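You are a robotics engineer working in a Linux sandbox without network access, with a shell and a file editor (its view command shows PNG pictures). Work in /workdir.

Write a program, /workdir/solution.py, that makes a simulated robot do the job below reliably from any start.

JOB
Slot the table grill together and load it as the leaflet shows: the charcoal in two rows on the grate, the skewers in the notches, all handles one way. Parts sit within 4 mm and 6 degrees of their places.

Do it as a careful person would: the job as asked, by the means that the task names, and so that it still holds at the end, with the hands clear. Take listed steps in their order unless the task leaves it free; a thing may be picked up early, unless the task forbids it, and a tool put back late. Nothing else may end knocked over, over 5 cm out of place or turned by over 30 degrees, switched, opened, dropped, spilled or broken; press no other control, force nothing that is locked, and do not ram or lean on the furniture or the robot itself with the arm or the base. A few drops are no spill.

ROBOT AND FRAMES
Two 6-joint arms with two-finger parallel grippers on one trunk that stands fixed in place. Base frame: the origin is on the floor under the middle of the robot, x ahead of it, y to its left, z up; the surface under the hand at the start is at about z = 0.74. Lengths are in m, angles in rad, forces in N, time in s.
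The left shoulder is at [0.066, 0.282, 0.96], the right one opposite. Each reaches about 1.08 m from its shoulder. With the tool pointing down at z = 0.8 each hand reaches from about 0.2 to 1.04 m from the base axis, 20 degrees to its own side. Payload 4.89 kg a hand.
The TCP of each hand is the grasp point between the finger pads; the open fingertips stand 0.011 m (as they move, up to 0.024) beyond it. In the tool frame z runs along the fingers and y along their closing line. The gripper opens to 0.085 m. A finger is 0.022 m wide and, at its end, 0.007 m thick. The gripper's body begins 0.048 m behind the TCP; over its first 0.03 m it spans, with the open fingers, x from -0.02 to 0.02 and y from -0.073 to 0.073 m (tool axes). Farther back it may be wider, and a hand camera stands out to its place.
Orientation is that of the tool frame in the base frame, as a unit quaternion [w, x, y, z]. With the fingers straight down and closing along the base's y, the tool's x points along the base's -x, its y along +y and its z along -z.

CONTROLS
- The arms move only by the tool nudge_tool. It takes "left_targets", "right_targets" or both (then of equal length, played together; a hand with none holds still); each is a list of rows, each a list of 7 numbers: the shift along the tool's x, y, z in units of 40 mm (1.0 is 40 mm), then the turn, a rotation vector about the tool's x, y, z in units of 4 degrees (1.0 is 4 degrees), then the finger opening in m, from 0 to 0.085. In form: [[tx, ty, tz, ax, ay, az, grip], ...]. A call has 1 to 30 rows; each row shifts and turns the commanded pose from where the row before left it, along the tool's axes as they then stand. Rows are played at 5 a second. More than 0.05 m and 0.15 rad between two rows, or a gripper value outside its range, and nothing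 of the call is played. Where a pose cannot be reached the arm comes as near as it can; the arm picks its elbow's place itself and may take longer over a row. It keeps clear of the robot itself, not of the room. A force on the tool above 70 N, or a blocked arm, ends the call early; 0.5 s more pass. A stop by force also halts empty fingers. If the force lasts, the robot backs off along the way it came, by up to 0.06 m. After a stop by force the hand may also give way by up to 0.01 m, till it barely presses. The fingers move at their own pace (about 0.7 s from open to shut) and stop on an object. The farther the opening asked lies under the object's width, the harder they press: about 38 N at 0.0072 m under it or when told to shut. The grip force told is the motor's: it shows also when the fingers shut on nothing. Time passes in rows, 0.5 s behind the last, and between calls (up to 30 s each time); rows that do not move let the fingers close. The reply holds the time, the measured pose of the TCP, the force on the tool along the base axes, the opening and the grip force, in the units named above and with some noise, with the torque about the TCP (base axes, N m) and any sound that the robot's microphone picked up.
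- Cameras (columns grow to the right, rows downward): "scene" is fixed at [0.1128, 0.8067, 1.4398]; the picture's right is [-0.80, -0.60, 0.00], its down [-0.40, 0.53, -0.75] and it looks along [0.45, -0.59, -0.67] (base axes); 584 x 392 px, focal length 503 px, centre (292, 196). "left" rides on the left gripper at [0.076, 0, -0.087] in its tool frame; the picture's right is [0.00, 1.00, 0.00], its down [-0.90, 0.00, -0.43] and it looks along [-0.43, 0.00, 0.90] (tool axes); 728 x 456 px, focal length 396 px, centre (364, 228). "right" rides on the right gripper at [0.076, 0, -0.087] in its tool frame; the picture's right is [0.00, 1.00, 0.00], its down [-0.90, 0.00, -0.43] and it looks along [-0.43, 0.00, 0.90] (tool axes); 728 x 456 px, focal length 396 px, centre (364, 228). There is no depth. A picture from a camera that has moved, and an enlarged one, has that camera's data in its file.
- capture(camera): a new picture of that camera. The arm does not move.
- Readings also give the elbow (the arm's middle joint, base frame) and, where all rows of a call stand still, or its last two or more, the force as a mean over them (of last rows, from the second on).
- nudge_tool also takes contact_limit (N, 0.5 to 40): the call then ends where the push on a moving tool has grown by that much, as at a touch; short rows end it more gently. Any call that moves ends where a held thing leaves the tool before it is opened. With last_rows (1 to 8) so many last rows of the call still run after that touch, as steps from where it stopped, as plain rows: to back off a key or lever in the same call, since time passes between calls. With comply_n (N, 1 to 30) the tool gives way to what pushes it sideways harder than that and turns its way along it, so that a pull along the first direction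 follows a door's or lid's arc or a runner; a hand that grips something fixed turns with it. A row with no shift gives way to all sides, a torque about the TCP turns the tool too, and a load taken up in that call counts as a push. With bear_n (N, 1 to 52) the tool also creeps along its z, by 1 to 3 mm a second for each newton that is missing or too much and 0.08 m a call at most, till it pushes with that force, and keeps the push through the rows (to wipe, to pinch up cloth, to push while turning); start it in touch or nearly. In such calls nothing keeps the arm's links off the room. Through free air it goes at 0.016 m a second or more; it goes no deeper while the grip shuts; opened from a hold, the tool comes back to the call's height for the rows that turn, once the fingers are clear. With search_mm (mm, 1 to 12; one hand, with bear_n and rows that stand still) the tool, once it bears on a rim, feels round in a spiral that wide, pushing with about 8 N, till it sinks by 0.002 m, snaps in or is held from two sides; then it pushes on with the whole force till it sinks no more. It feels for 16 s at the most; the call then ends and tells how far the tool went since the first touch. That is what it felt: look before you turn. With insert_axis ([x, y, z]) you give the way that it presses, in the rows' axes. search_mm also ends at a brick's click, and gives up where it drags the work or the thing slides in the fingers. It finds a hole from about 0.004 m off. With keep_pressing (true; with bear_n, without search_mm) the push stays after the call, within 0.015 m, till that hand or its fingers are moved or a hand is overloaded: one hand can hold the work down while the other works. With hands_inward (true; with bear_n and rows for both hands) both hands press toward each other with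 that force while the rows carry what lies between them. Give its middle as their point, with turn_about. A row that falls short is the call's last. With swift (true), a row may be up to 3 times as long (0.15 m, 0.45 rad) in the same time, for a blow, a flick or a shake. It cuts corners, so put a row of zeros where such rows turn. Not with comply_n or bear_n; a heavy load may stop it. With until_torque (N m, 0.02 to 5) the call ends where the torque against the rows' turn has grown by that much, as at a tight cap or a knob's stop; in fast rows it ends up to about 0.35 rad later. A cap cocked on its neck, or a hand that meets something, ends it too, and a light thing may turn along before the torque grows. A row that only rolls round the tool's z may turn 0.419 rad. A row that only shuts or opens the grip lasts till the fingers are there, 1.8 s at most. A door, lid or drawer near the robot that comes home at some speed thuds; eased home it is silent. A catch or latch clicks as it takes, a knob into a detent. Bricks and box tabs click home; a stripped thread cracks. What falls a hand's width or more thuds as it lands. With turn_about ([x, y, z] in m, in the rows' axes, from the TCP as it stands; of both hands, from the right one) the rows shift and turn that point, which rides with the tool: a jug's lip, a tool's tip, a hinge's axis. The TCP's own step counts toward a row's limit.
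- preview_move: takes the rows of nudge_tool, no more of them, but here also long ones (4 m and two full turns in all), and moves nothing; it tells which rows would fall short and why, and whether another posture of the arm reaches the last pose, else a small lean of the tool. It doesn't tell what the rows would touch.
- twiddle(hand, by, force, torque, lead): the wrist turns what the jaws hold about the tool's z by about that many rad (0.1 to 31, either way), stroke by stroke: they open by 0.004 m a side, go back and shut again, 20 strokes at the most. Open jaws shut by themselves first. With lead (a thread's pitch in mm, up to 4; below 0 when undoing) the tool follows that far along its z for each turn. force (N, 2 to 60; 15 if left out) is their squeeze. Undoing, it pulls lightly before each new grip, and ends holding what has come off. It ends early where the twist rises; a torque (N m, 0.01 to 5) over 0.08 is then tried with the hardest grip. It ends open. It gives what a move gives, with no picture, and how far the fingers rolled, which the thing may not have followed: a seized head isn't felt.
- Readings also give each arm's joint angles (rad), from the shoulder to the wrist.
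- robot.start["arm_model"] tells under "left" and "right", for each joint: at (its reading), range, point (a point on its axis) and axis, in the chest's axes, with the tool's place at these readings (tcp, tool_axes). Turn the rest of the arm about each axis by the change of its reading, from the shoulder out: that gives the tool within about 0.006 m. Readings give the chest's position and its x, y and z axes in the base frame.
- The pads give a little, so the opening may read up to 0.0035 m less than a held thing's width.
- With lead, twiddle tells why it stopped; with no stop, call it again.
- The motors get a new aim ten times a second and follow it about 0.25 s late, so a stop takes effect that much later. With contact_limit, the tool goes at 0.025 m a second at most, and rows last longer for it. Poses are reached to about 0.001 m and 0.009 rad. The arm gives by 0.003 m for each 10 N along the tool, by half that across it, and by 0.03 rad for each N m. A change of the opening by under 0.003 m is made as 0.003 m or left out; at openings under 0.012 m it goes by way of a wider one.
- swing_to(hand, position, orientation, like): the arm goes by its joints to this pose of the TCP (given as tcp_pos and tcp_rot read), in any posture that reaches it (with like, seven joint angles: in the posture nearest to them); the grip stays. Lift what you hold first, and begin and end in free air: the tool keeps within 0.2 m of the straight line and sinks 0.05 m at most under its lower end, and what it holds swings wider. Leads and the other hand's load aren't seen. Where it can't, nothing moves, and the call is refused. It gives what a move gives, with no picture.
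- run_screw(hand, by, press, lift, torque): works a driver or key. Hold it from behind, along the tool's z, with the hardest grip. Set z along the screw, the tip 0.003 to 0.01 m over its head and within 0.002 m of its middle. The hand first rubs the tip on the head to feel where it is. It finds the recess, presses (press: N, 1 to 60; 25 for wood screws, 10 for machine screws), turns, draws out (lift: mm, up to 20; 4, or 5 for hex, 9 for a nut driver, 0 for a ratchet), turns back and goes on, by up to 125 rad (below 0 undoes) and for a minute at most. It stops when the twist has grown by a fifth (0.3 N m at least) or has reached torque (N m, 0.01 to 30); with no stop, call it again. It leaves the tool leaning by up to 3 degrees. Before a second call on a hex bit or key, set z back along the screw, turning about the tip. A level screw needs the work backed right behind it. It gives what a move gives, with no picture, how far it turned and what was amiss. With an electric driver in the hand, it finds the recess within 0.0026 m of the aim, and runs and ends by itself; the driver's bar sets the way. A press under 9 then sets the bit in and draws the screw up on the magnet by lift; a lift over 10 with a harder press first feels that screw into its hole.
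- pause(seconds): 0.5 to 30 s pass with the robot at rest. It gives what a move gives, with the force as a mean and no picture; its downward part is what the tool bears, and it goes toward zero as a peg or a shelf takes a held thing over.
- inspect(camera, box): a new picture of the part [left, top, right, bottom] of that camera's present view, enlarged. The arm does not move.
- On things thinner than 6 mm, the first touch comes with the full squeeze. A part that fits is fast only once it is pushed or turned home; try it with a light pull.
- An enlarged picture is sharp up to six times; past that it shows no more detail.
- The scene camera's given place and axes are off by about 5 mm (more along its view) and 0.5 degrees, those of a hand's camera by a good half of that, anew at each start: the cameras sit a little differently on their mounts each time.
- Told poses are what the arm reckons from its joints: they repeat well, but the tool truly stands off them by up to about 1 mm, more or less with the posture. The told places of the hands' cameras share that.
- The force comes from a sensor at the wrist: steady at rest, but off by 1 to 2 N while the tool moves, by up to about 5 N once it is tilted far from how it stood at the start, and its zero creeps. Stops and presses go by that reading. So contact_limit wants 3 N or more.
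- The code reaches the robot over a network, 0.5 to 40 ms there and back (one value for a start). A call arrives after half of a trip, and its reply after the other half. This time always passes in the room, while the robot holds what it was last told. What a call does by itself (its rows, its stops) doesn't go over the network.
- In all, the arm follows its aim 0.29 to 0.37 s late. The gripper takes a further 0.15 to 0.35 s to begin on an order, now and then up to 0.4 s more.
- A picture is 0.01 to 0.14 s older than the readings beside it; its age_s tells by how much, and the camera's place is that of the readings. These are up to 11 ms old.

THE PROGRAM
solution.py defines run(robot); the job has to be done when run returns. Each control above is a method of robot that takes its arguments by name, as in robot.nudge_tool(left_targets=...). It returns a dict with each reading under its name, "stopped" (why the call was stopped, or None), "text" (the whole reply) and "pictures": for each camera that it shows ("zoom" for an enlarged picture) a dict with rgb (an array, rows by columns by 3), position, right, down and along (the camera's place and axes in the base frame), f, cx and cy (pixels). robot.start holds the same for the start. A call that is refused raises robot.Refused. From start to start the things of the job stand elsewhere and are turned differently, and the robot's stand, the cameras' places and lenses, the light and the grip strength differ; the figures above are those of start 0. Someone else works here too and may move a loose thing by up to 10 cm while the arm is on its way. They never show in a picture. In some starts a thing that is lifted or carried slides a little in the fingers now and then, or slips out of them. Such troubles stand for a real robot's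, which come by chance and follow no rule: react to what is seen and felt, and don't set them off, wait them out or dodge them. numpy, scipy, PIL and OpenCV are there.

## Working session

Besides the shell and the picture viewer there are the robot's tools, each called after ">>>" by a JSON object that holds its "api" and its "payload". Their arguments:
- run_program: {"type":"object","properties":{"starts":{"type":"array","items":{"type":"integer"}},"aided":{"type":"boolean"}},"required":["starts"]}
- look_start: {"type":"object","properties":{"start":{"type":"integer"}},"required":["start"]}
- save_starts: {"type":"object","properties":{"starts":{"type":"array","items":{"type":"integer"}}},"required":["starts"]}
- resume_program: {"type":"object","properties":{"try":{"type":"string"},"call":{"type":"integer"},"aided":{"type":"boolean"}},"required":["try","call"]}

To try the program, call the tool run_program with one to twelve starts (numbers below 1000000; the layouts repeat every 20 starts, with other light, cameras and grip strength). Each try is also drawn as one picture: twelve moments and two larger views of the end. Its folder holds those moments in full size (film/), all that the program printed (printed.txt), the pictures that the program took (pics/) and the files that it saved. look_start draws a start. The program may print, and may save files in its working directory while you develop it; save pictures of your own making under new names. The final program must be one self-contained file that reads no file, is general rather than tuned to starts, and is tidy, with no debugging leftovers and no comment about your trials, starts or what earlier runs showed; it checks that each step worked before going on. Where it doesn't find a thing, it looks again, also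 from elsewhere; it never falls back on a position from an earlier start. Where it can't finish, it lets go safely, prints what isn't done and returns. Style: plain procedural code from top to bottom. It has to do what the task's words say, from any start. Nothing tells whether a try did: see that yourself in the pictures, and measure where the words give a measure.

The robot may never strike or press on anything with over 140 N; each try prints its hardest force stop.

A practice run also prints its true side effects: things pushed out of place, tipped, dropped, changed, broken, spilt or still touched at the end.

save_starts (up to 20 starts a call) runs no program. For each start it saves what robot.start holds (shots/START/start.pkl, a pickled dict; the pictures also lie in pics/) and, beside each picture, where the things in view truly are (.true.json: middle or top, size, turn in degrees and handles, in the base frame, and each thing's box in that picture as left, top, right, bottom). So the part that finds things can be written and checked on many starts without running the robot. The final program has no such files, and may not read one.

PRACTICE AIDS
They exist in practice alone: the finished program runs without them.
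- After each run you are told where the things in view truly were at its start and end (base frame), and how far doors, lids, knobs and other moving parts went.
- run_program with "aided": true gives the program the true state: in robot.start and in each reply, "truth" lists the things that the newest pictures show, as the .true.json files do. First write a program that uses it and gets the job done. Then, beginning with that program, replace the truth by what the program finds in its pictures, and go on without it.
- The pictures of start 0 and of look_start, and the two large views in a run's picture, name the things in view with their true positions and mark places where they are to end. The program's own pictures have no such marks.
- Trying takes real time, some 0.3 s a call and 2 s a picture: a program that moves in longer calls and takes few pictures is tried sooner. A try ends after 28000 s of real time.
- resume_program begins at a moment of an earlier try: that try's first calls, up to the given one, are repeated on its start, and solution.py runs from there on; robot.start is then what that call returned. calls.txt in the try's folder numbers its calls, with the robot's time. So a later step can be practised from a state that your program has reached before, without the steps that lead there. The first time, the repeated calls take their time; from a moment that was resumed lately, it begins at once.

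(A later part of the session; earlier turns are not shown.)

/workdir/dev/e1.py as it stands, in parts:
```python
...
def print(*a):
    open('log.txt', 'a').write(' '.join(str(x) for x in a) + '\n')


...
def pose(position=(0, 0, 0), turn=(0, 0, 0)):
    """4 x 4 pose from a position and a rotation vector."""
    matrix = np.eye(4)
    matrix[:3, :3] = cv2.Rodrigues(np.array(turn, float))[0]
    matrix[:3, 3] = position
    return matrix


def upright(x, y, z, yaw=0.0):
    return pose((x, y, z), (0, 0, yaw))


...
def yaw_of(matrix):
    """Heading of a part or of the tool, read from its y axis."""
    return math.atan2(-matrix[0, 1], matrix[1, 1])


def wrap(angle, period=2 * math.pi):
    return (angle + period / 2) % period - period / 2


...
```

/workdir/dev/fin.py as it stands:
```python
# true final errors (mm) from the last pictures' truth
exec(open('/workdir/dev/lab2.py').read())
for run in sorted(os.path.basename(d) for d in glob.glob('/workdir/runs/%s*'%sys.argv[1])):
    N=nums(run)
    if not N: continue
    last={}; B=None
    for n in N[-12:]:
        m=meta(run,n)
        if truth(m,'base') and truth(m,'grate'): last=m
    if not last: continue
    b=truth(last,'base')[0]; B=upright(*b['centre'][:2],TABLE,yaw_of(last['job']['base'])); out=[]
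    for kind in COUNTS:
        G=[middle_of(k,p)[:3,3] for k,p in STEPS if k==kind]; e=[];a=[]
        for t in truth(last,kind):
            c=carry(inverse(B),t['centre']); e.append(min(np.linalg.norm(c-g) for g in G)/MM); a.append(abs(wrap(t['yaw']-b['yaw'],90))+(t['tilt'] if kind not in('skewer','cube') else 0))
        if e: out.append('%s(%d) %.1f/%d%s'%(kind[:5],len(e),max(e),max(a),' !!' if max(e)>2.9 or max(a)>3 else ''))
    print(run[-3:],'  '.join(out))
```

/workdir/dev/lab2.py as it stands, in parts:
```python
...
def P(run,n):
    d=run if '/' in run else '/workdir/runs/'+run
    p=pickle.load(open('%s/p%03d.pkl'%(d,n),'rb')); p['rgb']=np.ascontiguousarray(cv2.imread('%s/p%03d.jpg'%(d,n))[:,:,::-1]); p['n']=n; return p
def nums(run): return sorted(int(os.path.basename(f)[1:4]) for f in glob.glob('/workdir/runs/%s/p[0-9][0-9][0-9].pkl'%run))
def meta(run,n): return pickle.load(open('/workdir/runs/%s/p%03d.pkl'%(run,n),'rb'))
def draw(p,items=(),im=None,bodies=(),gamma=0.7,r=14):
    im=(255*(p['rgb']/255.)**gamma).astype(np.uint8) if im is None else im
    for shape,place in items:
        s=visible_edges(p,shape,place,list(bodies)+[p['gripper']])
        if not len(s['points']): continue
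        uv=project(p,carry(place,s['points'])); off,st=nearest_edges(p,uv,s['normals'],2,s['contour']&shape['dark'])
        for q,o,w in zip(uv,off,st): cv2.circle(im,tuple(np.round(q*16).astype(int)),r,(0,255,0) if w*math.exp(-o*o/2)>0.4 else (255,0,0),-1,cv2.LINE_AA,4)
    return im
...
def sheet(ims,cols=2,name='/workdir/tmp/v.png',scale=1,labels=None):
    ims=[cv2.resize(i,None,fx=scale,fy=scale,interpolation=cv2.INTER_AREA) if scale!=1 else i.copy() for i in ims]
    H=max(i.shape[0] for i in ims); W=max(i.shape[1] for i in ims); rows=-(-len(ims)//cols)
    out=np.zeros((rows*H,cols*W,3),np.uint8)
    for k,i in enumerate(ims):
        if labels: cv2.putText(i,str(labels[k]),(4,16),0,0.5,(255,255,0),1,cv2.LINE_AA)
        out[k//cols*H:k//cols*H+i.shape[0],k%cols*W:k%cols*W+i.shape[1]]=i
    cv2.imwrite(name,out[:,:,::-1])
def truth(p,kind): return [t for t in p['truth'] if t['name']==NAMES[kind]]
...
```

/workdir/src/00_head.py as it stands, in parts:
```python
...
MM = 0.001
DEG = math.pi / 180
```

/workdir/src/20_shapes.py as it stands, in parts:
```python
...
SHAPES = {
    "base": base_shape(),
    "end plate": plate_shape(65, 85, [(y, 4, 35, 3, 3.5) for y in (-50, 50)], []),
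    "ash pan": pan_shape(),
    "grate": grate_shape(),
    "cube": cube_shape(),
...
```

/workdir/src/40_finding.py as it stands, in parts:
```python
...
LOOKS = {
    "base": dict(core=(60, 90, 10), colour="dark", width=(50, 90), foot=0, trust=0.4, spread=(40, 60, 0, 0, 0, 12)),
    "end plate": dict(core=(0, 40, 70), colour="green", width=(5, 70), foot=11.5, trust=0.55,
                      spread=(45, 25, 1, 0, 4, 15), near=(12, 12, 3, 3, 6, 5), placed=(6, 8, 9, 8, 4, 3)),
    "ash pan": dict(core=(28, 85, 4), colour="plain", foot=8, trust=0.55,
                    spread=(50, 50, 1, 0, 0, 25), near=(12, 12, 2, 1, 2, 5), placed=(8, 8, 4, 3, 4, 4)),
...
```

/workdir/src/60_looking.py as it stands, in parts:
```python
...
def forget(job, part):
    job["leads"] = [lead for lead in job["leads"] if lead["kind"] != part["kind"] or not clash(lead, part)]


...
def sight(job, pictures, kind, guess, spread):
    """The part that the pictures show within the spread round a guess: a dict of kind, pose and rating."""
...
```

>>> {"api": "run_program", "payload": {"starts": [229,231,235,262,267,270,273,278], "aided": true}}

```text
start 229: the program ran to its end; ended at 707 s after 371 calls; force stops 0; side effects: none; picture: runs/020_start229/film.png
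truly, at the start (base frame, m): grill base middle [0.61, -0.017, 0.753], turned -92.0 degrees; green end plate middle [0.648, 0.285, 0.794], turned -90.0 degrees; notched side plate middle [0.716, 0.285, 0.789], turned -90.0 degrees; green end plate middle [0.614, 0.285, 0.794], turned -90.0 degrees; notched side plate middle [0.682, 0.285, 0.789], turned -90.0 degrees; ash pan middle [0.547, 0.285, 0.758], turned -90.0 degrees; fire grate middle [0.444, 0.285, 0.771], turned -90.0 degrees; charcoal cube middle [0.376, -0.129, 0.752], turned -161.0 degrees; charcoal cube middle [0.424, 0.008, 0.756], turned -88.0 degrees; charcoal cube middle [0.424, -0.048, 0.756], turned -92.0 degrees; charcoal cube middle [0.373, -0.035, 0.752], turned -70.0 degrees; charcoal cube middle [0.736, 0.001, 0.752], turned 38.0 degrees; charcoal cube middle [0.474, 0.008, 0.756], turned -93.0 degrees; charcoal cube middle [0.474, -0.048, 0.756], turned -86.0 degrees; charcoal cube middle [0.388, -0.182, 0.752], turned 180.0 degrees; beef skewer middle [0.562, -0.219, 0.76], turned -89.0 degrees
truly, at the end (base frame, m): grill base middle [0.61, -0.017, 0.753], turned -92.0 degrees; green end plate middle [0.613, 0.095, 0.793], turned -2.0 degrees; notched side plate middle [0.716, 0.285, 0.789], turned -90.0 degrees; green end plate middle [0.605, -0.13, 0.793], turned -2.0 degrees; notched side plate middle [0.682, 0.285, 0.789], turned -90.0 degrees; ash pan middle [0.61, -0.016, 0.76], turned 88.0 degrees; fire grate middle [0.61, -0.017, 0.777], turned 89.0 degrees; charcoal cube middle [0.626, -0.082, 0.788], turned -2.0 degrees; charcoal cube middle [0.595, -0.015, 0.788], turned -1.0 degrees; charcoal cube middle [0.631, 0.047, 0.788], turned -1.0 degrees; beef skewer middle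 [0.562, -0.219, 0.76], turned -89.0 degrees; beef skewer middle [0.676, -0.315, 0.756], turned 180.0 degrees; beef skewer middle [0.563, -0.307, 0.76], turned -89.0 degrees; beef skewer middle [0.565, -0.351, 0.76], turned -89.0 degrees; beef skewer middle [0.566, -0.395, 0.76], turned -89.0 degrees; beef skewer middle [0.566, -0.439, 0.76], turned -89.0 degrees
Stopped: the cube does not get into its place. Not in place: 2 x cube, 2 x side plate, 6 x skewer

start 231: the program ran to its end; ended at 1081 s after 631 calls; force stops 0; side effects: none; picture: runs/020_start231/film.png
truly, at the start (base frame, m): grill base middle [0.762, -0.033, 0.753], turned -89.0 degrees; green end plate middle [0.798, 0.285, 0.794], turned -90.0 degrees; notched side plate middle [0.866, 0.285, 0.789], turned -90.0 degrees; green end plate middle [0.764, 0.285, 0.794], turned -90.0 degrees; notched side plate middle [0.832, 0.285, 0.789], turned -90.0 degrees; ash pan middle [0.697, 0.285, 0.758], turned -90.0 degrees; fire grate middle [0.594, 0.285, 0.771], turned -90.0 degrees; charcoal cube middle [0.573, 0.118, 0.752], turned -177.0 degrees; charcoal cube middle [0.576, -0.002, 0.756], turned -85.0 degrees; charcoal cube middle [0.58, -0.058, 0.756], turned -89.0 degrees; charcoal cube middle [0.54, -0.187, 0.752], turned 140.0 degrees; charcoal cube middle [0.526, 0.129, 0.752], turned 177.0 degrees; charcoal cube middle [0.626, 0.001, 0.756], turned -90.0 degrees; charcoal cube middle [0.63, -0.055, 0.756], turned -83.0 degrees; charcoal cube middle [0.605, -0.099, 0.756], turned -15.0 degrees; beef skewer middle [0.715, -0.215, 0.76], turned -90.0 degrees
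truly, at the end (base frame, m): grill base middle [0.762, -0.033, 0.753], turned -89.0 degrees; green end plate middle [0.76, 0.079, 0.792], turned 1.0 degrees; notched side plate middle [0.711, -0.034, 0.807], turned -89.0 degrees; green end plate middle [0.763, -0.145, 0.792], turned -179.0 degrees; notched side plate middle [0.812, -0.033, 0.807], turned -89.0 degrees; ash pan middle [0.762, -0.033, 0.76], turned 91.0 degrees; fire grate middle [0.762, -0.033, 0.777], turned -89.0 degrees; charcoal cube middle [0.78, -0.097, 0.788], turned 90.0 degrees; charcoal cube middle [0.779, -0.011, 0.788], turned -89.0 degrees; charcoal cube middle [0.78, -0.055, 0.788], turned -89.0 degrees; charcoal cube middle [0.744, 0.029, 0.788], turned -179.0 degrees; charcoal cube middle [0.778, 0.032, 0.788], turned 92.0 degrees; charcoal cube middle [0.744, -0.097, 0.788], turned -89.0 degrees; charcoal cube middle [0.744, -0.055, 0.788], turned -89.0 degrees; charcoal cube middle [0.745, -0.012, 0.788], turned -179.0 degrees; beef skewer middle [0.735, 0.056, 0.835], turned -89.0 degrees

start 235: the program ran to its end; ended at 1346 s after 697 calls; force stops 0; side effects: none; picture: runs/020_start235/film.png
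truly, at the start (base frame, m): grill base middle [0.619, 0.022, 0.753], turned -93.0 degrees; green end plate middle [0.648, 0.335, 0.794], turned -90.0 degrees; notched side plate middle [0.716, 0.335, 0.789], turned -90.0 degrees; green end plate middle [0.614, 0.335, 0.794], turned -90.0 degrees; notched side plate middle [0.682, 0.335, 0.789], turned -90.0 degrees; ash pan middle [0.547, 0.335, 0.758], turned -90.0 degrees; fire grate middle [0.418, 0.248, 0.767], turned 81.0 degrees; charcoal cube middle [0.369, -0.064, 0.752], turned 90.0 degrees; charcoal cube middle [0.424, 0.058, 0.756], turned -88.0 degrees; charcoal cube middle [0.424, 0.002, 0.756], turned -92.0 degrees; charcoal cube middle [0.424, -0.054, 0.756], turned -85.0 degrees; charcoal cube middle [0.448, 0.111, 0.756], turned 94.0 degrees; charcoal cube middle [0.474, 0.058, 0.756], turned -93.0 degrees; charcoal cube middle [0.474, 0.002, 0.756], turned -86.0 degrees; charcoal cube middle [0.47, -0.043, 0.756], turned 83.0 degrees; beef skewer middle [0.565, -0.165, 0.76], turned -90.0 degrees
truly, at the end (base frame, m): grill base middle [0.619, 0.022, 0.753], turned -93.0 degrees; green end plate middle [0.624, 0.134, 0.792], turned -3.0 degrees; notched side plate middle [0.569, 0.025, 0.807], turned 87.0 degrees; green end plate middle [0.614, -0.09, 0.792], turned -3.0 degrees; notched side plate middle [0.669, 0.019, 0.807], turned 87.0 degrees; ash pan middle [0.619, 0.022, 0.76], turned 87.0 degrees; fire grate middle [0.619, 0.021, 0.777], turned 87.0 degrees; charcoal cube middle [0.602, 0.044, 0.788], turned 87.0 degrees; charcoal cube middle [0.635, -0.044, 0.788], turned 89.0 degrees; charcoal cube middle [0.641, 0.084, 0.788], turned -3.0 degrees; charcoal cube middle [0.636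, -0.002, 0.788], turned -93.0 degrees; charcoal cube middle [0.604, 0.086, 0.788], turned 177.0 degrees; charcoal cube middle [0.601, 0.001, 0.788], turned -93.0 degrees; charcoal cube middle [0.597, -0.042, 0.788], turned -2.0 degrees; charcoal cube middle [0.638, 0.041, 0.788], turned -3.0 degrees; beef skewer middle [0.591, -0.031, 0.835], turned -93.0 degrees

start 262: the program ran to its end; ended at 1264 s after 726 calls; force stops 0; side effects: none; picture: runs/020_start262/film.png
truly, at the start (base frame, m): grill base middle [0.659, 0.13, 0.753], turned -90.0 degrees; green end plate middle [0.698, 0.435, 0.794], turned -90.0 degrees; notched side plate middle [0.766, 0.435, 0.789], turned -90.0 degrees; green end plate middle [0.664, 0.435, 0.794], turned -90.0 degrees; notched side plate middle [0.732, 0.435, 0.789], turned -90.0 degrees; ash pan middle [0.597, 0.435, 0.758], turned -90.0 degrees; fire grate middle [0.494, 0.435, 0.771], turned -90.0 degrees; charcoal cube middle [0.559, 0.265, 0.752], turned 94.0 degrees; charcoal cube middle [0.474, 0.158, 0.756], turned -88.0 degrees; charcoal cube middle [0.474, 0.102, 0.756], turned -92.0 degrees; charcoal cube middle [0.427, -0.016, 0.752], turned 94.0 degrees; charcoal cube middle [0.771, 0.091, 0.752], turned -21.0 degrees; charcoal cube middle [0.524, 0.158, 0.756], turned -93.0 degrees; charcoal cube middle [0.524, 0.102, 0.756], turned -86.0 degrees; charcoal cube middle [0.425, 0.242, 0.752], turned 1.0 degrees; beef skewer middle [0.619, -0.07, 0.76], turned -89.0 degrees
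truly, at the end (base frame, m): grill base middle [0.659, 0.13, 0.753], turned -90.0 degrees; green end plate middle [0.659, 0.242, 0.792], turned 0.0 degrees; notched side plate middle [0.609, 0.129, 0.807], turned -90.0 degrees; green end plate middle [0.66, 0.018, 0.792], turned 0.0 degrees; notched side plate middle [0.709, 0.13, 0.807], turned -90.0 degrees; ash pan middle [0.659, 0.129, 0.76], turned 90.0 degrees; fire grate middle [0.659, 0.13, 0.777], turned -90.0 degrees; charcoal cube middle [0.642, 0.193, 0.788], turned 0.0 degrees; charcoal cube middle [0.677, 0.066, 0.788], turned 180.0 degrees; charcoal cube middle [0.677, 0.108, 0.788], turned -90.0 degrees; charcoal cube middle [0.641, 0.065, 0.788], turned 89.0 degrees; charcoal cube middle [0.641, 0.108, 0.788], turned 0.0 degrees; charcoal cube middle [0.676, 0.194, 0.788], turned -180.0 degrees; charcoal cube middle [0.642, 0.151, 0.788], turned 0.0 degrees; charcoal cube middle [0.677, 0.152, 0.788], turned 0.0 degrees; beef skewer middle [0.635, 0.22, 0.835], turned -90.0 degrees
Stopped: the skewer does not get into its place. Not in place: 1 x skewer

start 267: the program ran to its end; ended at 911 s after 510 calls; force stops 0; side effects: none; picture: runs/020_start267/film.png
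truly, at the start (base frame, m): grill base middle [0.722, -0.021, 0.753], turned -98.0 degrees; green end plate middle [0.748, 0.285, 0.794], turned -90.0 degrees; notched side plate middle [0.816, 0.285, 0.789], turned -90.0 degrees; green end plate middle [0.714, 0.285, 0.794], turned -90.0 degrees; notched side plate middle [0.782, 0.285, 0.789], turned -90.0 degrees; ash pan middle [0.647, 0.285, 0.758], turned -90.0 degrees; fire grate middle [0.544, 0.285, 0.771], turned -90.0 degrees; charcoal cube middle [0.488, -0.259, 0.752], turned -71.0 degrees; charcoal cube middle [0.524, 0.008, 0.756], turned -88.0 degrees; charcoal cube middle [0.524, -0.048, 0.756], turned -92.0 degrees; charcoal cube middle [0.571, 0.076, 0.756], turned 84.0 degrees; charcoal cube middle [0.567, -0.09, 0.756], turned 115.0 degrees; charcoal cube middle [0.574, 0.008, 0.756], turned -93.0 degrees; charcoal cube middle [0.574, -0.048, 0.756], turned -86.0 degrees; charcoal cube middle [0.478, -0.019, 0.752], turned 161.0 degrees; beef skewer middle [0.665, -0.215, 0.76], turned -90.0 degrees
truly, at the end (base frame, m): grill base middle [0.722, -0.021, 0.753], turned -98.0 degrees; green end plate middle [0.708, -0.132, 0.792], turned -8.0 degrees; notched side plate middle [0.673, -0.015, 0.807], turned 83.0 degrees; green end plate middle [0.737, 0.09, 0.792], turned -8.0 degrees; notched side plate middle [0.772, -0.028, 0.807], turned 83.0 degrees; ash pan middle [0.723, -0.022, 0.76], turned 83.0 degrees; fire grate middle [0.722, -0.021, 0.777], turned 83.0 degrees; charcoal cube middle [0.7, -0.04, 0.788], turned -98.0 degrees; charcoal cube middle [0.73, -0.086, 0.788], turned -8.0 degrees; charcoal cube middle [0.749, 0.04, 0.788], turned -8.0 degrees; charcoal cube middle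 [0.743, -0.003, 0.788], turned 82.0 degrees; charcoal cube middle [0.696, -0.083, 0.788], turned 171.0 degrees; charcoal cube middle [0.737, -0.046, 0.788], turned -99.0 degrees; charcoal cube middle [0.712, 0.043, 0.788], turned -98.0 degrees; charcoal cube middle [0.707, 0.003, 0.788], turned 167.0 degrees; beef skewer middle [0.709, 0.071, 0.835], turned -98.0 degrees

start 270: the program ran to its end; ended at 1024 s after 576 calls; force stops 0; side effects: none; picture: runs/020_start270/film.png
truly, at the start (base frame, m): grill base middle [0.659, -0.02, 0.753], turned -90.0 degrees; green end plate middle [0.698, 0.285, 0.794], turned -90.0 degrees; notched side plate middle [0.766, 0.285, 0.789], turned -90.0 degrees; green end plate middle [0.664, 0.285, 0.794], turned -90.0 degrees; notched side plate middle [0.732, 0.285, 0.789], turned -90.0 degrees; ash pan middle [0.597, 0.285, 0.758], turned -90.0 degrees; fire grate middle [0.494, 0.285, 0.771], turned -90.0 degrees; charcoal cube middle [0.419, -0.155, 0.752], turned -106.0 degrees; charcoal cube middle [0.469, 0.002, 0.756], turned -76.0 degrees; charcoal cube middle [0.48, -0.053, 0.756], turned -80.0 degrees; charcoal cube middle [0.441, -0.26, 0.752], turned -72.0 degrees; charcoal cube middle [0.556, 0.112, 0.752], turned 160.0 degrees; charcoal cube middle [0.518, 0.013, 0.756], turned -81.0 degrees; charcoal cube middle [0.529, -0.042, 0.756], turned -74.0 degrees; charcoal cube middle [0.773, 0.071, 0.752], turned -158.0 degrees; beef skewer middle [0.623, -0.218, 0.76], turned -88.0 degrees
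truly, at the end (base frame, m): grill base middle [0.659, -0.02, 0.753], turned -90.0 degrees; green end plate middle [0.658, 0.092, 0.792], turned 0.0 degrees; notched side plate middle [0.709, -0.02, 0.807], turned -90.0 degrees; green end plate middle [0.659, -0.132, 0.792], turned 0.0 degrees; notched side plate middle [0.608, -0.02, 0.807], turned -90.0 degrees; ash pan middle [0.658, -0.02, 0.76], turned 90.0 degrees; fire grate middle [0.658, -0.02, 0.777], turned -90.0 degrees; charcoal cube middle [0.677, 0.001, 0.788], turned -90.0 degrees; charcoal cube middle [0.676, -0.042, 0.788], turned -90.0 degrees; charcoal cube middle [0.677, -0.083, 0.788], turned -180.0 degrees; charcoal cube middle [0.641, -0.083, 0.788], turned -89.0 degrees; charcoal cube middle [0.641, 0.042, 0.788], turned -180.0 degrees; charcoal cube middle [0.641, -0.042, 0.788], turned -90.0 degrees; charcoal cube middle [0.677, 0.044, 0.788], turned -180.0 degrees; charcoal cube middle [0.64, 0.0, 0.788], turned 0.0 degrees; beef skewer middle [0.633, 0.07, 0.835], turned -90.0 degrees

start 273: the program ran to its end; ended at 939 s after 544 calls; force stops 0; side effects: none; picture: runs/020_start273/film.png
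truly, at the start (base frame, m): grill base middle [0.672, -0.018, 0.753], turned -96.0 degrees; green end plate middle [0.691, 0.291, 0.794], turned -95.0 degrees; notched side plate middle [0.759, 0.286, 0.789], turned -95.0 degrees; green end plate middle [0.657, 0.294, 0.794], turned -95.0 degrees; notched side plate middle [0.725, 0.288, 0.789], turned -95.0 degrees; ash pan middle [0.59, 0.299, 0.758], turned -95.0 degrees; fire grate middle [0.492, 0.381, 0.767], turned 91.0 degrees; charcoal cube middle [0.474, 0.064, 0.756], turned -95.0 degrees; charcoal cube middle [0.474, 0.008, 0.756], turned -88.0 degrees; charcoal cube middle [0.474, -0.048, 0.756], turned -92.0 degrees; charcoal cube middle [0.422, -0.08, 0.752], turned 54.0 degrees; charcoal cube middle [0.424, 0.056, 0.752], turned -129.0 degrees; charcoal cube middle [0.524, 0.008, 0.756], turned -93.0 degrees; charcoal cube middle [0.524, -0.048, 0.756], turned -86.0 degrees; charcoal cube middle [0.525, -0.088, 0.756], turned -86.0 degrees; beef skewer middle [0.636, -0.219, 0.76], turned -94.0 degrees
truly, at the end (base frame, m): grill base middle [0.672, -0.018, 0.753], turned -96.0 degrees; green end plate middle [0.685, 0.093, 0.792], turned 174.0 degrees; notched side plate middle [0.623, -0.012, 0.807], turned -96.0 degrees; green end plate middle [0.66, -0.129, 0.792], turned 174.0 degrees; notched side plate middle [0.722, -0.024, 0.807], turned -96.0 degrees; ash pan middle [0.671, -0.018, 0.76], turned 84.0 degrees; fire grate middle [0.673, -0.018, 0.777], turned -97.0 degrees; charcoal cube middle [0.653, -0.037, 0.788], turned -96.0 degrees; charcoal cube middle [0.682, -0.084, 0.788], turned -7.0 degrees; charcoal cube middle [0.698, 0.044, 0.788], turned -6.0 degrees; charcoal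 cube middle [0.687, -0.041, 0.788], turned 83.0 degrees; charcoal cube middle [0.657, 0.005, 0.788], turned 174.0 degrees; charcoal cube middle [0.662, 0.047, 0.788], turned 174.0 degrees; charcoal cube middle [0.648, -0.079, 0.788], turned -96.0 degrees; charcoal cube middle [0.692, 0.002, 0.788], turned -6.0 degrees; beef skewer middle [0.658, 0.075, 0.835], turned -97.0 degrees

start 278: the program ran to its end; ended at 994 s after 572 calls; force stops 0; side effects: none; picture: runs/020_start278/film.png
truly, at the start (base frame, m): grill base middle [0.649, 0.039, 0.753], turned -90.0 degrees; green end plate middle [0.698, 0.335, 0.794], turned -90.0 degrees; notched side plate middle [0.766, 0.335, 0.789], turned -90.0 degrees; green end plate middle [0.664, 0.335, 0.794], turned -90.0 degrees; notched side plate middle [0.732, 0.335, 0.789], turned -90.0 degrees; ash pan middle [0.597, 0.335, 0.758], turned -90.0 degrees; fire grate middle [0.458, 0.398, 0.767], turned 81.0 degrees; charcoal cube middle [0.482, -0.05, 0.756], turned -149.0 degrees; charcoal cube middle [0.474, 0.058, 0.756], turned -88.0 degrees; charcoal cube middle [0.474, 0.002, 0.756], turned -92.0 degrees; charcoal cube middle [0.431, -0.162, 0.752], turned 54.0 degrees; charcoal cube middle [0.524, 0.114, 0.756], turned -89.0 degrees; charcoal cube middle [0.524, 0.058, 0.756], turned -93.0 degrees; charcoal cube middle [0.524, 0.002, 0.756], turned -86.0 degrees; charcoal cube middle [0.442, -0.222, 0.752], turned -14.0 degrees; beef skewer middle [0.638, -0.165, 0.76], turned -93.0 degrees
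truly, at the end (base frame, m): grill base middle [0.649, 0.039, 0.753], turned -90.0 degrees; green end plate middle [0.65, 0.151, 0.792], turned 0.0 degrees; notched side plate middle [0.599, 0.039, 0.807], turned 90.0 degrees; green end plate middle [0.649, -0.073, 0.792], turned -1.0 degrees; notched side plate middle [0.7, 0.038, 0.807], turned 90.0 degrees; ash pan middle [0.649, 0.04, 0.76], turned 90.0 degrees; fire grate middle [0.65, 0.038, 0.777], turned 90.0 degrees; charcoal cube middle [0.666, 0.06, 0.788], turned 180.0 degrees; charcoal cube middle [0.669, 0.102, 0.788], turned -1.0 degrees; charcoal cube middle [0.631, 0.06, 0.788], turned -90.0 degrees; charcoal cube middle [0.632, 0.1, 0.788], turned 89.0 degrees; charcoal cube middle [0.667, -0.026, 0.788], turned -1.0 degrees; charcoal cube middle [0.667, 0.017, 0.788], turned -91.0 degrees; charcoal cube middle [0.631, 0.016, 0.788], turned -91.0 degrees; charcoal cube middle [0.631, -0.026, 0.788], turned -2.0 degrees; beef skewer middle [0.624, -0.015, 0.835], turned -91.0 degrees
```

```bash
cd /workdir && python dev/fin.py 020; sed -n '/look.*skewer/,$p' runs/020_start262/log.txt | cut -c1-190 | grep -v "    hold" | tail -75
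```

```text
229 end p(2) 1.9/0  ash p(1) 1.0/0  grate(1) 0.0/1  cube(8) 20.2/6 !!  side (2) 309.3/2 !!  skewe(1) 137.1/3 !!
231 end p(2) 0.9/0  ash p(1) 0.0/0  grate(1) 0.0/0  cube(8) 2.3/1  side (2) 1.1/0  skewe(1) 1.7/0
235 end p(2) 0.5/0  ash p(1) 0.0/0  grate(1) 1.0/0  cube(8) 1.8/2  side (2) 0.9/0  skewe(1) 1.5/0
262 end p(2) 1.0/0  ash p(1) 1.0/0  grate(1) 0.0/0  cube(8) 1.7/1  side (2) 1.1/0  skewe(1) 0.1/0
267 end p(2) 0.9/0  ash p(1) 1.4/1  grate(1) 0.0/1  cube(8) 2.2/5 !!  side (2) 0.9/1  skewe(1) 1.1/0
270 end p(2) 1.3/0  ash p(1) 1.0/0  grate(1) 1.0/0  cube(8) 2.3/1  side (2) 1.2/0  skewe(1) 1.1/0
273 end p(2) 1.1/0  ash p(1) 1.0/0  grate(1) 1.0/1  cube(8) 1.4/1  side (2) 1.0/0  skewe(1) 0.9/1
278 end p(2) 1.0/1  ash p(1) 1.0/0  grate(1) 1.4/0  cube(8) 3.5/2 !!  side (2) 1.3/0  skewe(1) 0.6/1
 923 p178   look left skewer 0.81 [644 -70 759.6 y0.7 t0.7] err [ 1.4  0.1 -0.1] ty-0.3 tt0
 939 p179   pick ok left cost 0.0 [547 -71 775.8 y0.7 t0.7] hold [-98 0 15.0 y-0.0 t0.0] open 24 w 13.2 err [ 1.   0.3 -0.2] ty-0.5 tt0
 946 p181     release at [-0 90 95.5 y0.1 t0.4] [-0.1 -0.1  3.1]
 953 p183 seated skewer 0.76 [ 1.4  0.1 -0.5] [0.  0.2 0.4] err [ 1.2 -0.  -0.5] ty0.6 tt0
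 963 p185   look right skewer 0.70 [645 -157 759.8 y0.2 t0.6] err ?
 978 p186   pick ok right cost 0.0 [547 -158 773.8 y0.2 t0.6] hold [-98 0 15.0 y-0.0 t0.0] open 24 w 13.2 err ?
 986 p188     release at [0 54 94.4 y0.3 t0.3] [-0.1  0.5  0.8]
 993 p190 seated skewer 0.62 [ 0.6 -0.4 -0.8] [0.  0.  0.4] err ?
 999 p192   look right skewer 0.71 [646 -202 761.5 y0.3 t0.6] err ?
1014 p193   pick ok right cost 0.0 [548 -202 775.5 y0.3 t0.6] hold [-98 0 15.0 y-0.0 t0.0] open 24 w 13.2 err ?
1022 p195     release at [-0 17 94.2 y-0.2 t0.2] [ 0.   0.7 -0.5]
1028 p197 seated skewer 0.62 [ 0.5 -0.1 -0.7] [0.  0.3 0.1] err ?
1035 p199   look right skewer 0.74 [646 -246 760.5 y0.4 t0.5] err ?
1050 p200   pick ok right cost 0.0 [548 -246 774.6 y0.4 t0.5] hold [-98 0 15.0 y-0.0 t0.0] open 24 w 13.2 err ?
1058 p202     release at [-1 -18 93.5 y-0.1 t0.1] [0.1 0.3 0. ]
1065 p204 seated skewer 0.57 [ 0.2  0.1 -0.9] [0.  0.4 0. ] err ?
1072 p206   look right skewer 0.72 [646 -290 760.7 y0.1 t1.0] err ?
1086 p207       stop: row 7 (right hand): the held thing left the tool; [ 548.5 -290.1  958.7] [ 0.6  0.2 -0.5] lim None
1087 p207   LOST skewer [647 -289 945.2 y0.5 t0.8] from [647 -290 760.9 y0.0 t0.7] w 6.8
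1090 p207   pick FAILED right cost 0.0 [548 -290 774.0 y0.1 t1.0] hold [-98 0 15.0 y-0.0 t0.0] open 24 w 24.0 
1096 p209   look right skewer MISSING [647 -289 756.0 y0.5 t0.0]
1104 p211   look right skewer 0.60 [460 -180 753.4 y-77.4 t1.6] err ?
1119 p212   pick ok right cost 1.4 [438 -84 765.7 y-77.4 t1.6] hold [-98 0 15.0 y-0.0 t0.0] open 24 w 13.2 err ?
1127 p214     release at [1 -54 95.0 y-0.1 t0.4] [0.  0.5 1.4]
1134 p216 seated skewer 0.57 [ 1.7 -0.2 -0.5] [-0.   0.4 -0.2] err ?
1140 p218   look right skewer 0.50 [613 -290 760.1 y2.2 t4.3] err ?
1146 p219   pick FAILED right cost 0.0 [516 -294 782.4 y2.2 t4.3] hold [-98 0 15.0 y-0.0 t0.0] open 24 w 24.0 
1153 p221   look right skewer 0.49 [613 -291 758.6 y1.9 t5.2] err ?
1158 p222   pick FAILED right cost 0.0 [516 -294 782.4 y1.9 t5.2] hold [-98 0 15.0 y-0.0 t0.0] open 24 w 23.6 
1166 p224   look right skewer 0.46 [616 -295 759.7 y7.6 t5.9] err ?
1171 p225   pick FAILED right cost 0.1 [521 -308 784.8 y7.6 t5.9] hold [-98 0 15.0 y-0.0 t0.0] open 24 w 24.4 
1178 p227   look right skewer 0.50 [613 -290 759.7 y1.7 t5.4] err ?
1184 p228   pick FAILED right cost 0.0 [517 -293 783.9 y1.7 t5.4] hold [-98 0 15.0 y-0.0 t0.0] open 24 w 23.6 
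1191 p230   look right skewer 0.48 [612 -291 759.1 y1.9 t4.0] err ?
1196 p231   pick FAILED right cost 0.0 [516 -294 780.9 y1.9 t4.0] hold [-98 0 15.0 y-0.0 t0.0] open 24 w 24.0 
1204 p233   look right skewer 0.51 [612 -291 759.1 y2.2 t4.0] err ?
1209 p234   pick FAILED right cost 0.0 [516 -294 781.0 y2.2 t4.0] hold [-98 0 15.0 y-0.0 t0.0] open 24 w 24.0 
1216 p236   look right skewer 0.51 [612 -290 759.4 y2.4 t2.4] err ?
1222 p237   pick FAILED right cost 0.0 [515 -294 778.5 y2.4 t2.4] hold [-98 0 15.0 y-0.0 t0.0] open 24 w 24.4 
1229 p239   look right skewer 0.48 [613 -296 759.4 y7.5 t5.7] err ?
1235 p240   pick FAILED right cost 0.1 [518 -308 784.1 y7.5 t5.7] hold [-98 0 15.0 y-0.0 t0.0] open 24 w 24.4 
1242 p242   look right skewer 0.50 [613 -296 757.4 y7.5 t4.3] err ?
1247 p243   pick FAILED right cost 0.1 [518 -308 779.6 y7.5 t4.3] hold [-98 0 15.0 y-0.0 t0.0] open 24 w 23.6 
1255 p245   look right skewer 0.48 [615 -295 758.3 y7.2 t4.2] err ?
1260 p246   pick FAILED right cost 0.1 [519 -307 780.4 y7.2 t4.2] hold [-98 0 15.0 y-0.0 t0.0] open 24 w 24.4 
1264 p246 END cpu 175 mem 235
```

View /workdir/runs/020_start262/film.png

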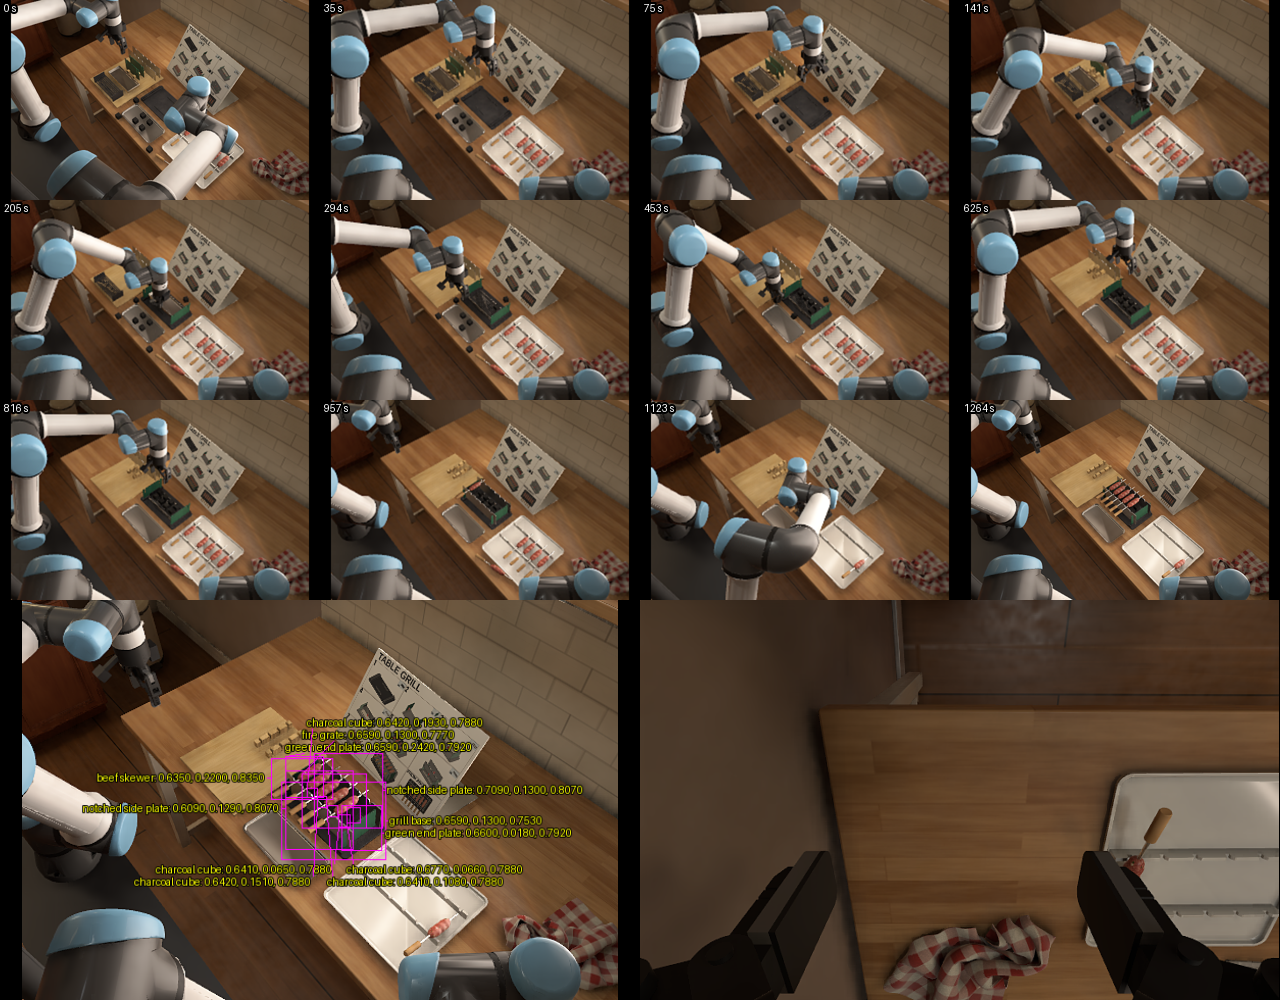

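```bash
cd /workdir && cat > tmp/a3.py <<'E'
exec(open('/workdir/dev/lab2.py').read())
run='020_start262'; ims=[]
X=upright(0.613,-0.290,0.7601,2.2*DEG)@pose(turn=(0,4.3*DEG,0))
for n in (217,218,219,207):
    p=P(run,n); ims.append(draw(p,[(SHAPES['skewer'],X)] if n!=207 else [])); print(n,p['by'],[ (t['centre'],t['yaw'],t['tilt']) for t in truth(p,'skewer')])
sheet(ims,2,labels=[217,218,219,207])
E
python tmp/a3.py
```

```text
217 ['find', 'look_at', 'views_of', 'look_from'] [([0.635, 0.22, 0.835], -90.0, 0)]
218 ['find', 'look_at', 'views_of', 'look_from'] [([0.635, 0.22, 0.835], -90.0, 0)]
219 ['run', 'build_grill', 'do_step', 'pick'] [([0.635, 0.22, 0.835], -90.0, 0)]
207 ['run', 'build_grill', 'do_step', 'pick'] [([0.635, 0.22, 0.835], -90.0, 0)]
```

View /workdir/tmp/v.png

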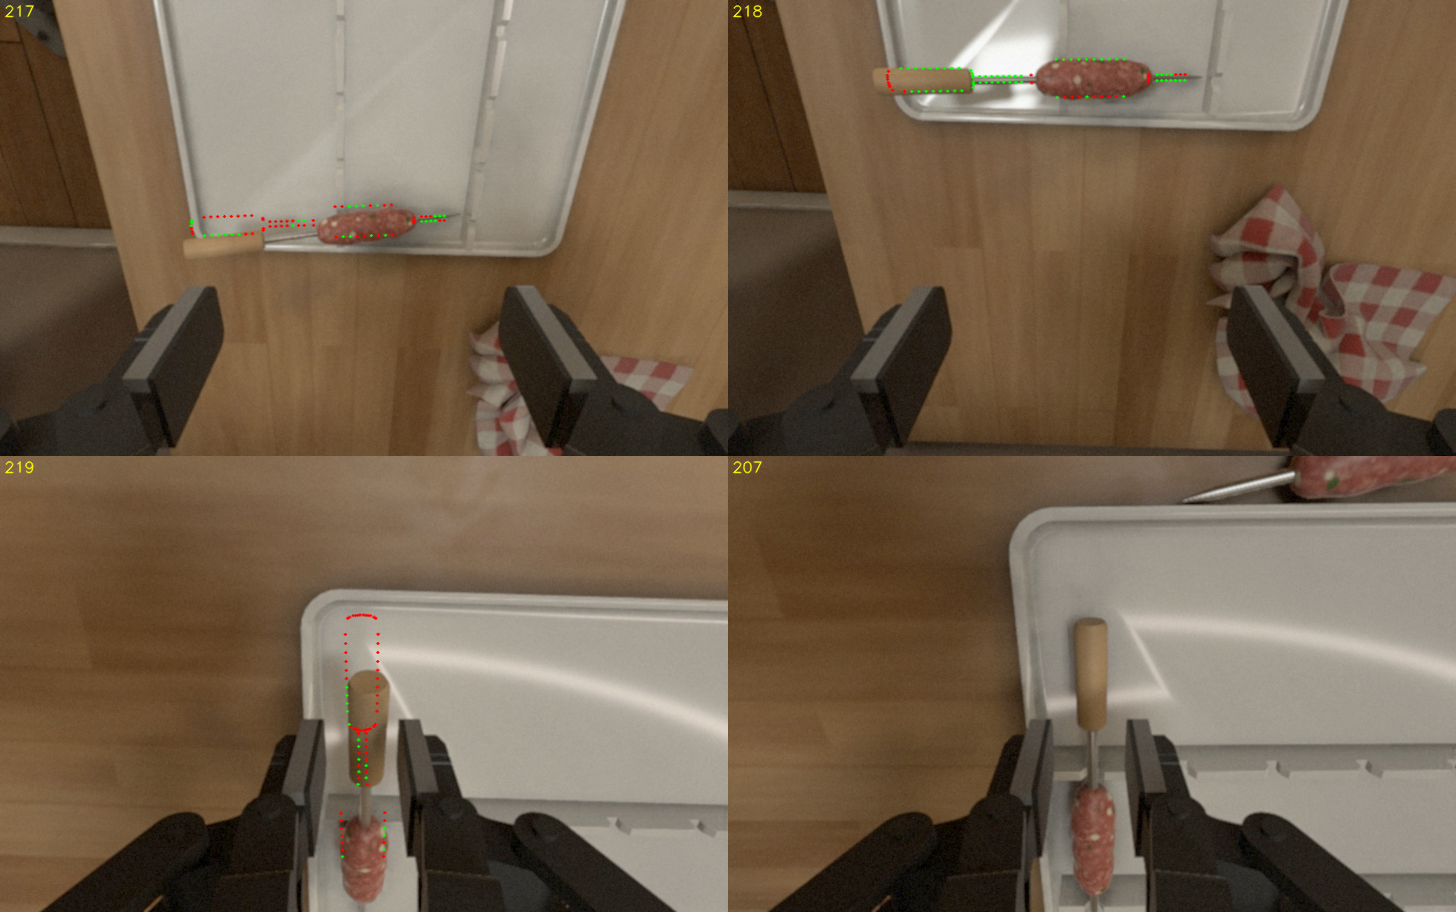

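```bash
cd /workdir && cat > tmp/a4.py <<'E'
exec(open('/workdir/dev/lab2.py').read())
def guesses_new(lead):
    level=upright(*lead['pose'][:3,3],yaw_of(lead['pose']))
    return [level@upright(0,0,abs(t)*0.2*MM,yaw)@pose(turn=(0,t*DEG,0)) for yaw in (0,math.pi) for t in (0,12,-12,24,-24)]
def _p(X): return '[%.0f %.0f %.1f y%.1f t%.1f]' % (*X[:3, 3] / MM, yaw_of(X) / DEG, math.asin(-X[2,0]) / DEG)
for run in sys.argv[1:]:
    N=nums(run); M={n:meta(run,n) for n in N}
    for n in N:
        m=M[n]
        if 'views_of' in m['by'] and n+1 in M and 'views_of' in M[n+1]['by'] and len(m['job']['placed'])>=14 and M[n+1]['job']['hand']==m['job']['hand']:
            pics=[P(run,n),P(run,n+1)]; job=pics[1]['job']
            mid=(pics[0]['gripper'][1][:3,3]+pics[1]['gripper'][1][:3,3])/2
            L=[l for l in job['leads'] if l['kind']=='skewer']
            lead=min(L,key=lambda l:np.linalg.norm(l['pose'][:2,3]-mid[:2]))
            if np.linalg.norm(lead['pose'][:2,3]-mid[:2])>0.02: continue
            forget(job,lead); t=time.time()
            old=max((sight(job,pics,'skewer',lead['pose']@upright(0,0,0,y),LOOKS['skewer']['near']) for y in (0,math.pi)),key=lambda p:p['rating'])
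            R=[sight(job,pics,'skewer',g,(14,12,9,0,7,7)) for g in guesses_new(lead)]
            new=max(R,key=lambda p:p['rating'])
            print(run[-3:],n,'old %.2f'%old['rating'],_p(old['pose']),'new %.2f'%new['rating'],_p(new['pose']),np.round([r['rating']*10 for r in R],1),'%.1fs'%(time.time()-t))
E
python tmp/a4.py 020_start262 018_start205 016_start154
```

```text
262 177 old 0.83 [644 -70 759.3 y0.7 t0.6] new 0.82 [644 -70 759.5 y0.7 t0.7] [8.2 6.8 8.1 4.8 5.7 5.8 5.4 6.  4.3 4.4] 1.9s
262 184 old 0.70 [645 -157 759.7 y0.2 t-0.7] new 0.69 [645 -156 757.6 y0.8 t0.6] [6.9 6.4 6.7 4.5 5.2 4.9 4.7 4.9 4.  4.2] 3.8s
262 191 old 0.71 [646 -201 761.6 y0.3 t-0.6] new 0.69 [646 -202 759.1 y0.2 t1.0] [6.9 6.7 6.7 4.3 4.8 5.  4.3 5.2 3.7 3.6] 3.1s
262 198 old 0.71 [646 -246 758.2 y0.2 t1.1] new 0.72 [646 -246 758.9 y0.3 t0.6] [7.2 6.4 7.2 4.2 4.5 5.5 4.8 5.4 3.7 3.9] 2.6s
262 205 old 0.73 [646 -289 760.6 y0.1 t-1.1] new 0.73 [647 -290 761.2 y0.2 t-0.5] [7.3 6.1 6.6 4.7 5.2 5.  4.6 5.2 3.6 4. ] 2.5s
262 208 old 0.06 [644 -301 763.1 y179.9 t-5.3] new 0.40 [632 -290 763.4 y0.7 t20.0] [0.4 3.3 0.6 4.  0.3 0.5 1.7 0.3 1.1 3.1] 1.8s
262 210 old 0.61 [460 -180 752.8 y-77.3 t-0.8] new 0.57 [460 -182 754.0 y-77.2 t0.9] [5.6 4.9 5.3 4.2 4.5 5.7 5.6 5.5 3.9 4.9] 1.6s
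262 217 old 0.51 [612 -290 759.5 y2.0 t4.6] new 0.70 [617 -290 769.0 y1.1 t19.1] [5.1 6.9 4.1 7.  3.7 3.9 3.7 4.5 3.8 4.8] 1.5s
262 220 old 0.49 [612 -291 762.6 y2.3 t0.7] new 0.70 [617 -290 769.0 y1.0 t19.2] [5.  7.  4.1 6.9 3.4 3.9 3.8 4.5 3.8 4.6] 1.6s
262 223 old 0.45 [616 -295 759.3 y7.7 t5.9] new 0.69 [617 -290 769.2 y1.2 t19.4] [4.7 6.9 3.7 6.9 3.7 3.8 3.7 4.7 3.7 4.6] 1.9s
262 226 old 0.49 [616 -295 758.7 y7.2 t5.6] new 0.71 [617 -290 768.9 y1.5 t19.0] [5.1 7.1 4.5 7.  3.8 4.2 3.9 4.6 3.7 5. ] 1.7s
262 229 old 0.47 [613 -295 759.6 y7.7 t4.5] new 0.69 [617 -290 768.9 y0.9 t19.3] [4.9 6.9 4.2 6.9 3.9 3.6 3.4 4.7 3.5 4.7] 3.1s
262 232 old 0.51 [613 -291 759.2 y2.2 t4.2] new 0.70 [617 -290 769.2 y1.0 t19.7] [4.8 6.9 4.2 7.  3.5 3.8 3.6 4.6 3.7 4.8] 3.0s
262 235 old 0.52 [612 -290 759.2 y2.4 t2.9] new 0.69 [617 -290 768.7 y1.0 t19.5] [5.  6.8 4.1 6.9 3.9 3.7 3.7 4.7 3.8 4.7] 1.6s
262 238 old 0.49 [612 -291 758.1 y1.9 t3.5] new 0.68 [617 -290 768.7 y0.9 t18.9] [4.9 6.8 3.9 6.7 3.5 3.6 3.4 4.5 3.7 4.7] 3.5s
262 241 old 0.49 [613 -296 757.4 y7.4 t4.5] new 0.72 [617 -290 768.5 y1.6 t18.6] [4.8 7.2 4.4 7.2 3.5 3.8 3.6 4.7 3.6 4.8] 2.7s
262 244 old 0.49 [619 -294 760.5 y6.7 t7.2] new 0.69 [620 -290 768.2 y1.4 t18.6] [4.9 6.9 4.5 6.9 4.  4.1 0.2 4.8 3.7 4.9] 2.6s
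205 100 old 0.81 [744 -248 759.6 y-2.7 t-0.5] new 0.81 [744 -248 759.8 y-2.7 t-0.6] [8.1 7.5 7.6 5.2 5.3 5.7 5.  5.7 4.  4.6] 3.4s
205 107 old 0.81 [746 -204 758.8 y-2.6 t0.3] new 0.80 [746 -203 757.3 y-2.2 t1.2] [8.  7.6 7.7 5.  5.4 5.8 4.8 5.6 4.7 4.7] 2.4s
205 110 old 0.81 [750 -115 757.7 y-2.5 t0.6] new 0.81 [750 -115 757.7 y-2.5 t0.6] [8.1 7.8 7.5 4.8 5.8 5.5 5.1 5.8 4.5 4.7] 3.5s
205 116 old 0.79 [749 -115 758.5 y-2.7 t0.8] new 0.79 [749 -116 762.1 y-2.9 t-1.1] [7.9 7.7 7.6 4.8 5.5 5.5 5.3 5.4 4.  4.6] 1.9s
205 123 old 0.79 [742 -292 759.9 y-2.6 t0.0] new 0.81 [742 -292 759.3 y-2.7 t0.0] [8.1 7.8 7.5 5.2 5.8 5.4 5.5 5.6 4.7 4.5] 1.6s
205 130 old 0.81 [748 -159 758.3 y-2.6 t0.1] new 0.81 [748 -159 758.2 y-2.6 t0.3] [8.1 7.7 7.5 5.6 5.7 5.5 5.2 5.6 4.4 4.9] 2.5s
205 137 old 0.16 [742 -201 758.4 y-0.4 t-5.3] new 0.21 [730 -200 758.9 y176.0 t29.7] [0.8 1.1 1.1 0.6 0.7 0.8 1.6 0.3 2.1 0. ] 4.7s
205 139 old 0.59 [699 -204 760.5 y-2.4 t-2.8] new 0.70 [699 -204 767.5 y-2.6 t-5.8] [7.  5.5 6.9 4.6 5.6 3.5 3.5 3.5 4.9 3.3] 2.1s
205 146 old 0.75 [734 -400 754.6 y58.6 t-2.9] new 0.75 [734 -400 754.8 y58.7 t-3.2] [7.4 6.  7.5 4.8 5.1 5.6 5.6 5.1 4.8 4.6] 1.8s
```

```bash
cd /workdir && cat > tmp/a5.py <<'E'
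exec(open('/workdir/dev/lab2.py').read())
def _p(X): return '[%.0f %.0f %.1f y%.1f t%.1f]' % (*X[:3, 3] / MM, yaw_of(X) / DEG, math.asin(-X[2,0]) / DEG)
out=[]
for d in sorted(glob.glob('/workdir/runs/01[789]*')+glob.glob('/workdir/runs/020*')):
    run=os.path.basename(d)
    N=nums(run); M={n:meta(run,n) for n in N if n>60}
    for n in M:
        m=M[n]
        if 'views_of' in m['by'] and n+1 in M and 'views_of' in M[n+1]['by'] and len(m['job']['placed'])>=14 and M[n+1]['job']['hand']==m['job']['hand']:
            job=M[n+1]['job']
            mid=(m['gripper'][1][:3,3]+M[n+1]['gripper'][1][:3,3])/2
            L=[l for l in job['leads'] if l['kind']=='skewer']
            if not L: continue
            lead=min(L,key=lambda l:np.linalg.norm(l['pose'][:2,3]-mid[:2]))
            if np.linalg.norm(lead['pose'][:2,3]-mid[:2])>0.02: continue
            out.append((run,n,lead['pose'],abs(wrap(yaw_of(lead['pose']),math.pi))>15*DEG))
pickle.dump(out,open('/workdir/tmp/sklooks.pkl','wb')); print(len(out),sum(o[3] for o in out))
ims=[draw(P('020_start262',n)) for n in (210,211)]
sheet(ims,2)
E
python tmp/a5.py
```

```text
256 30
```

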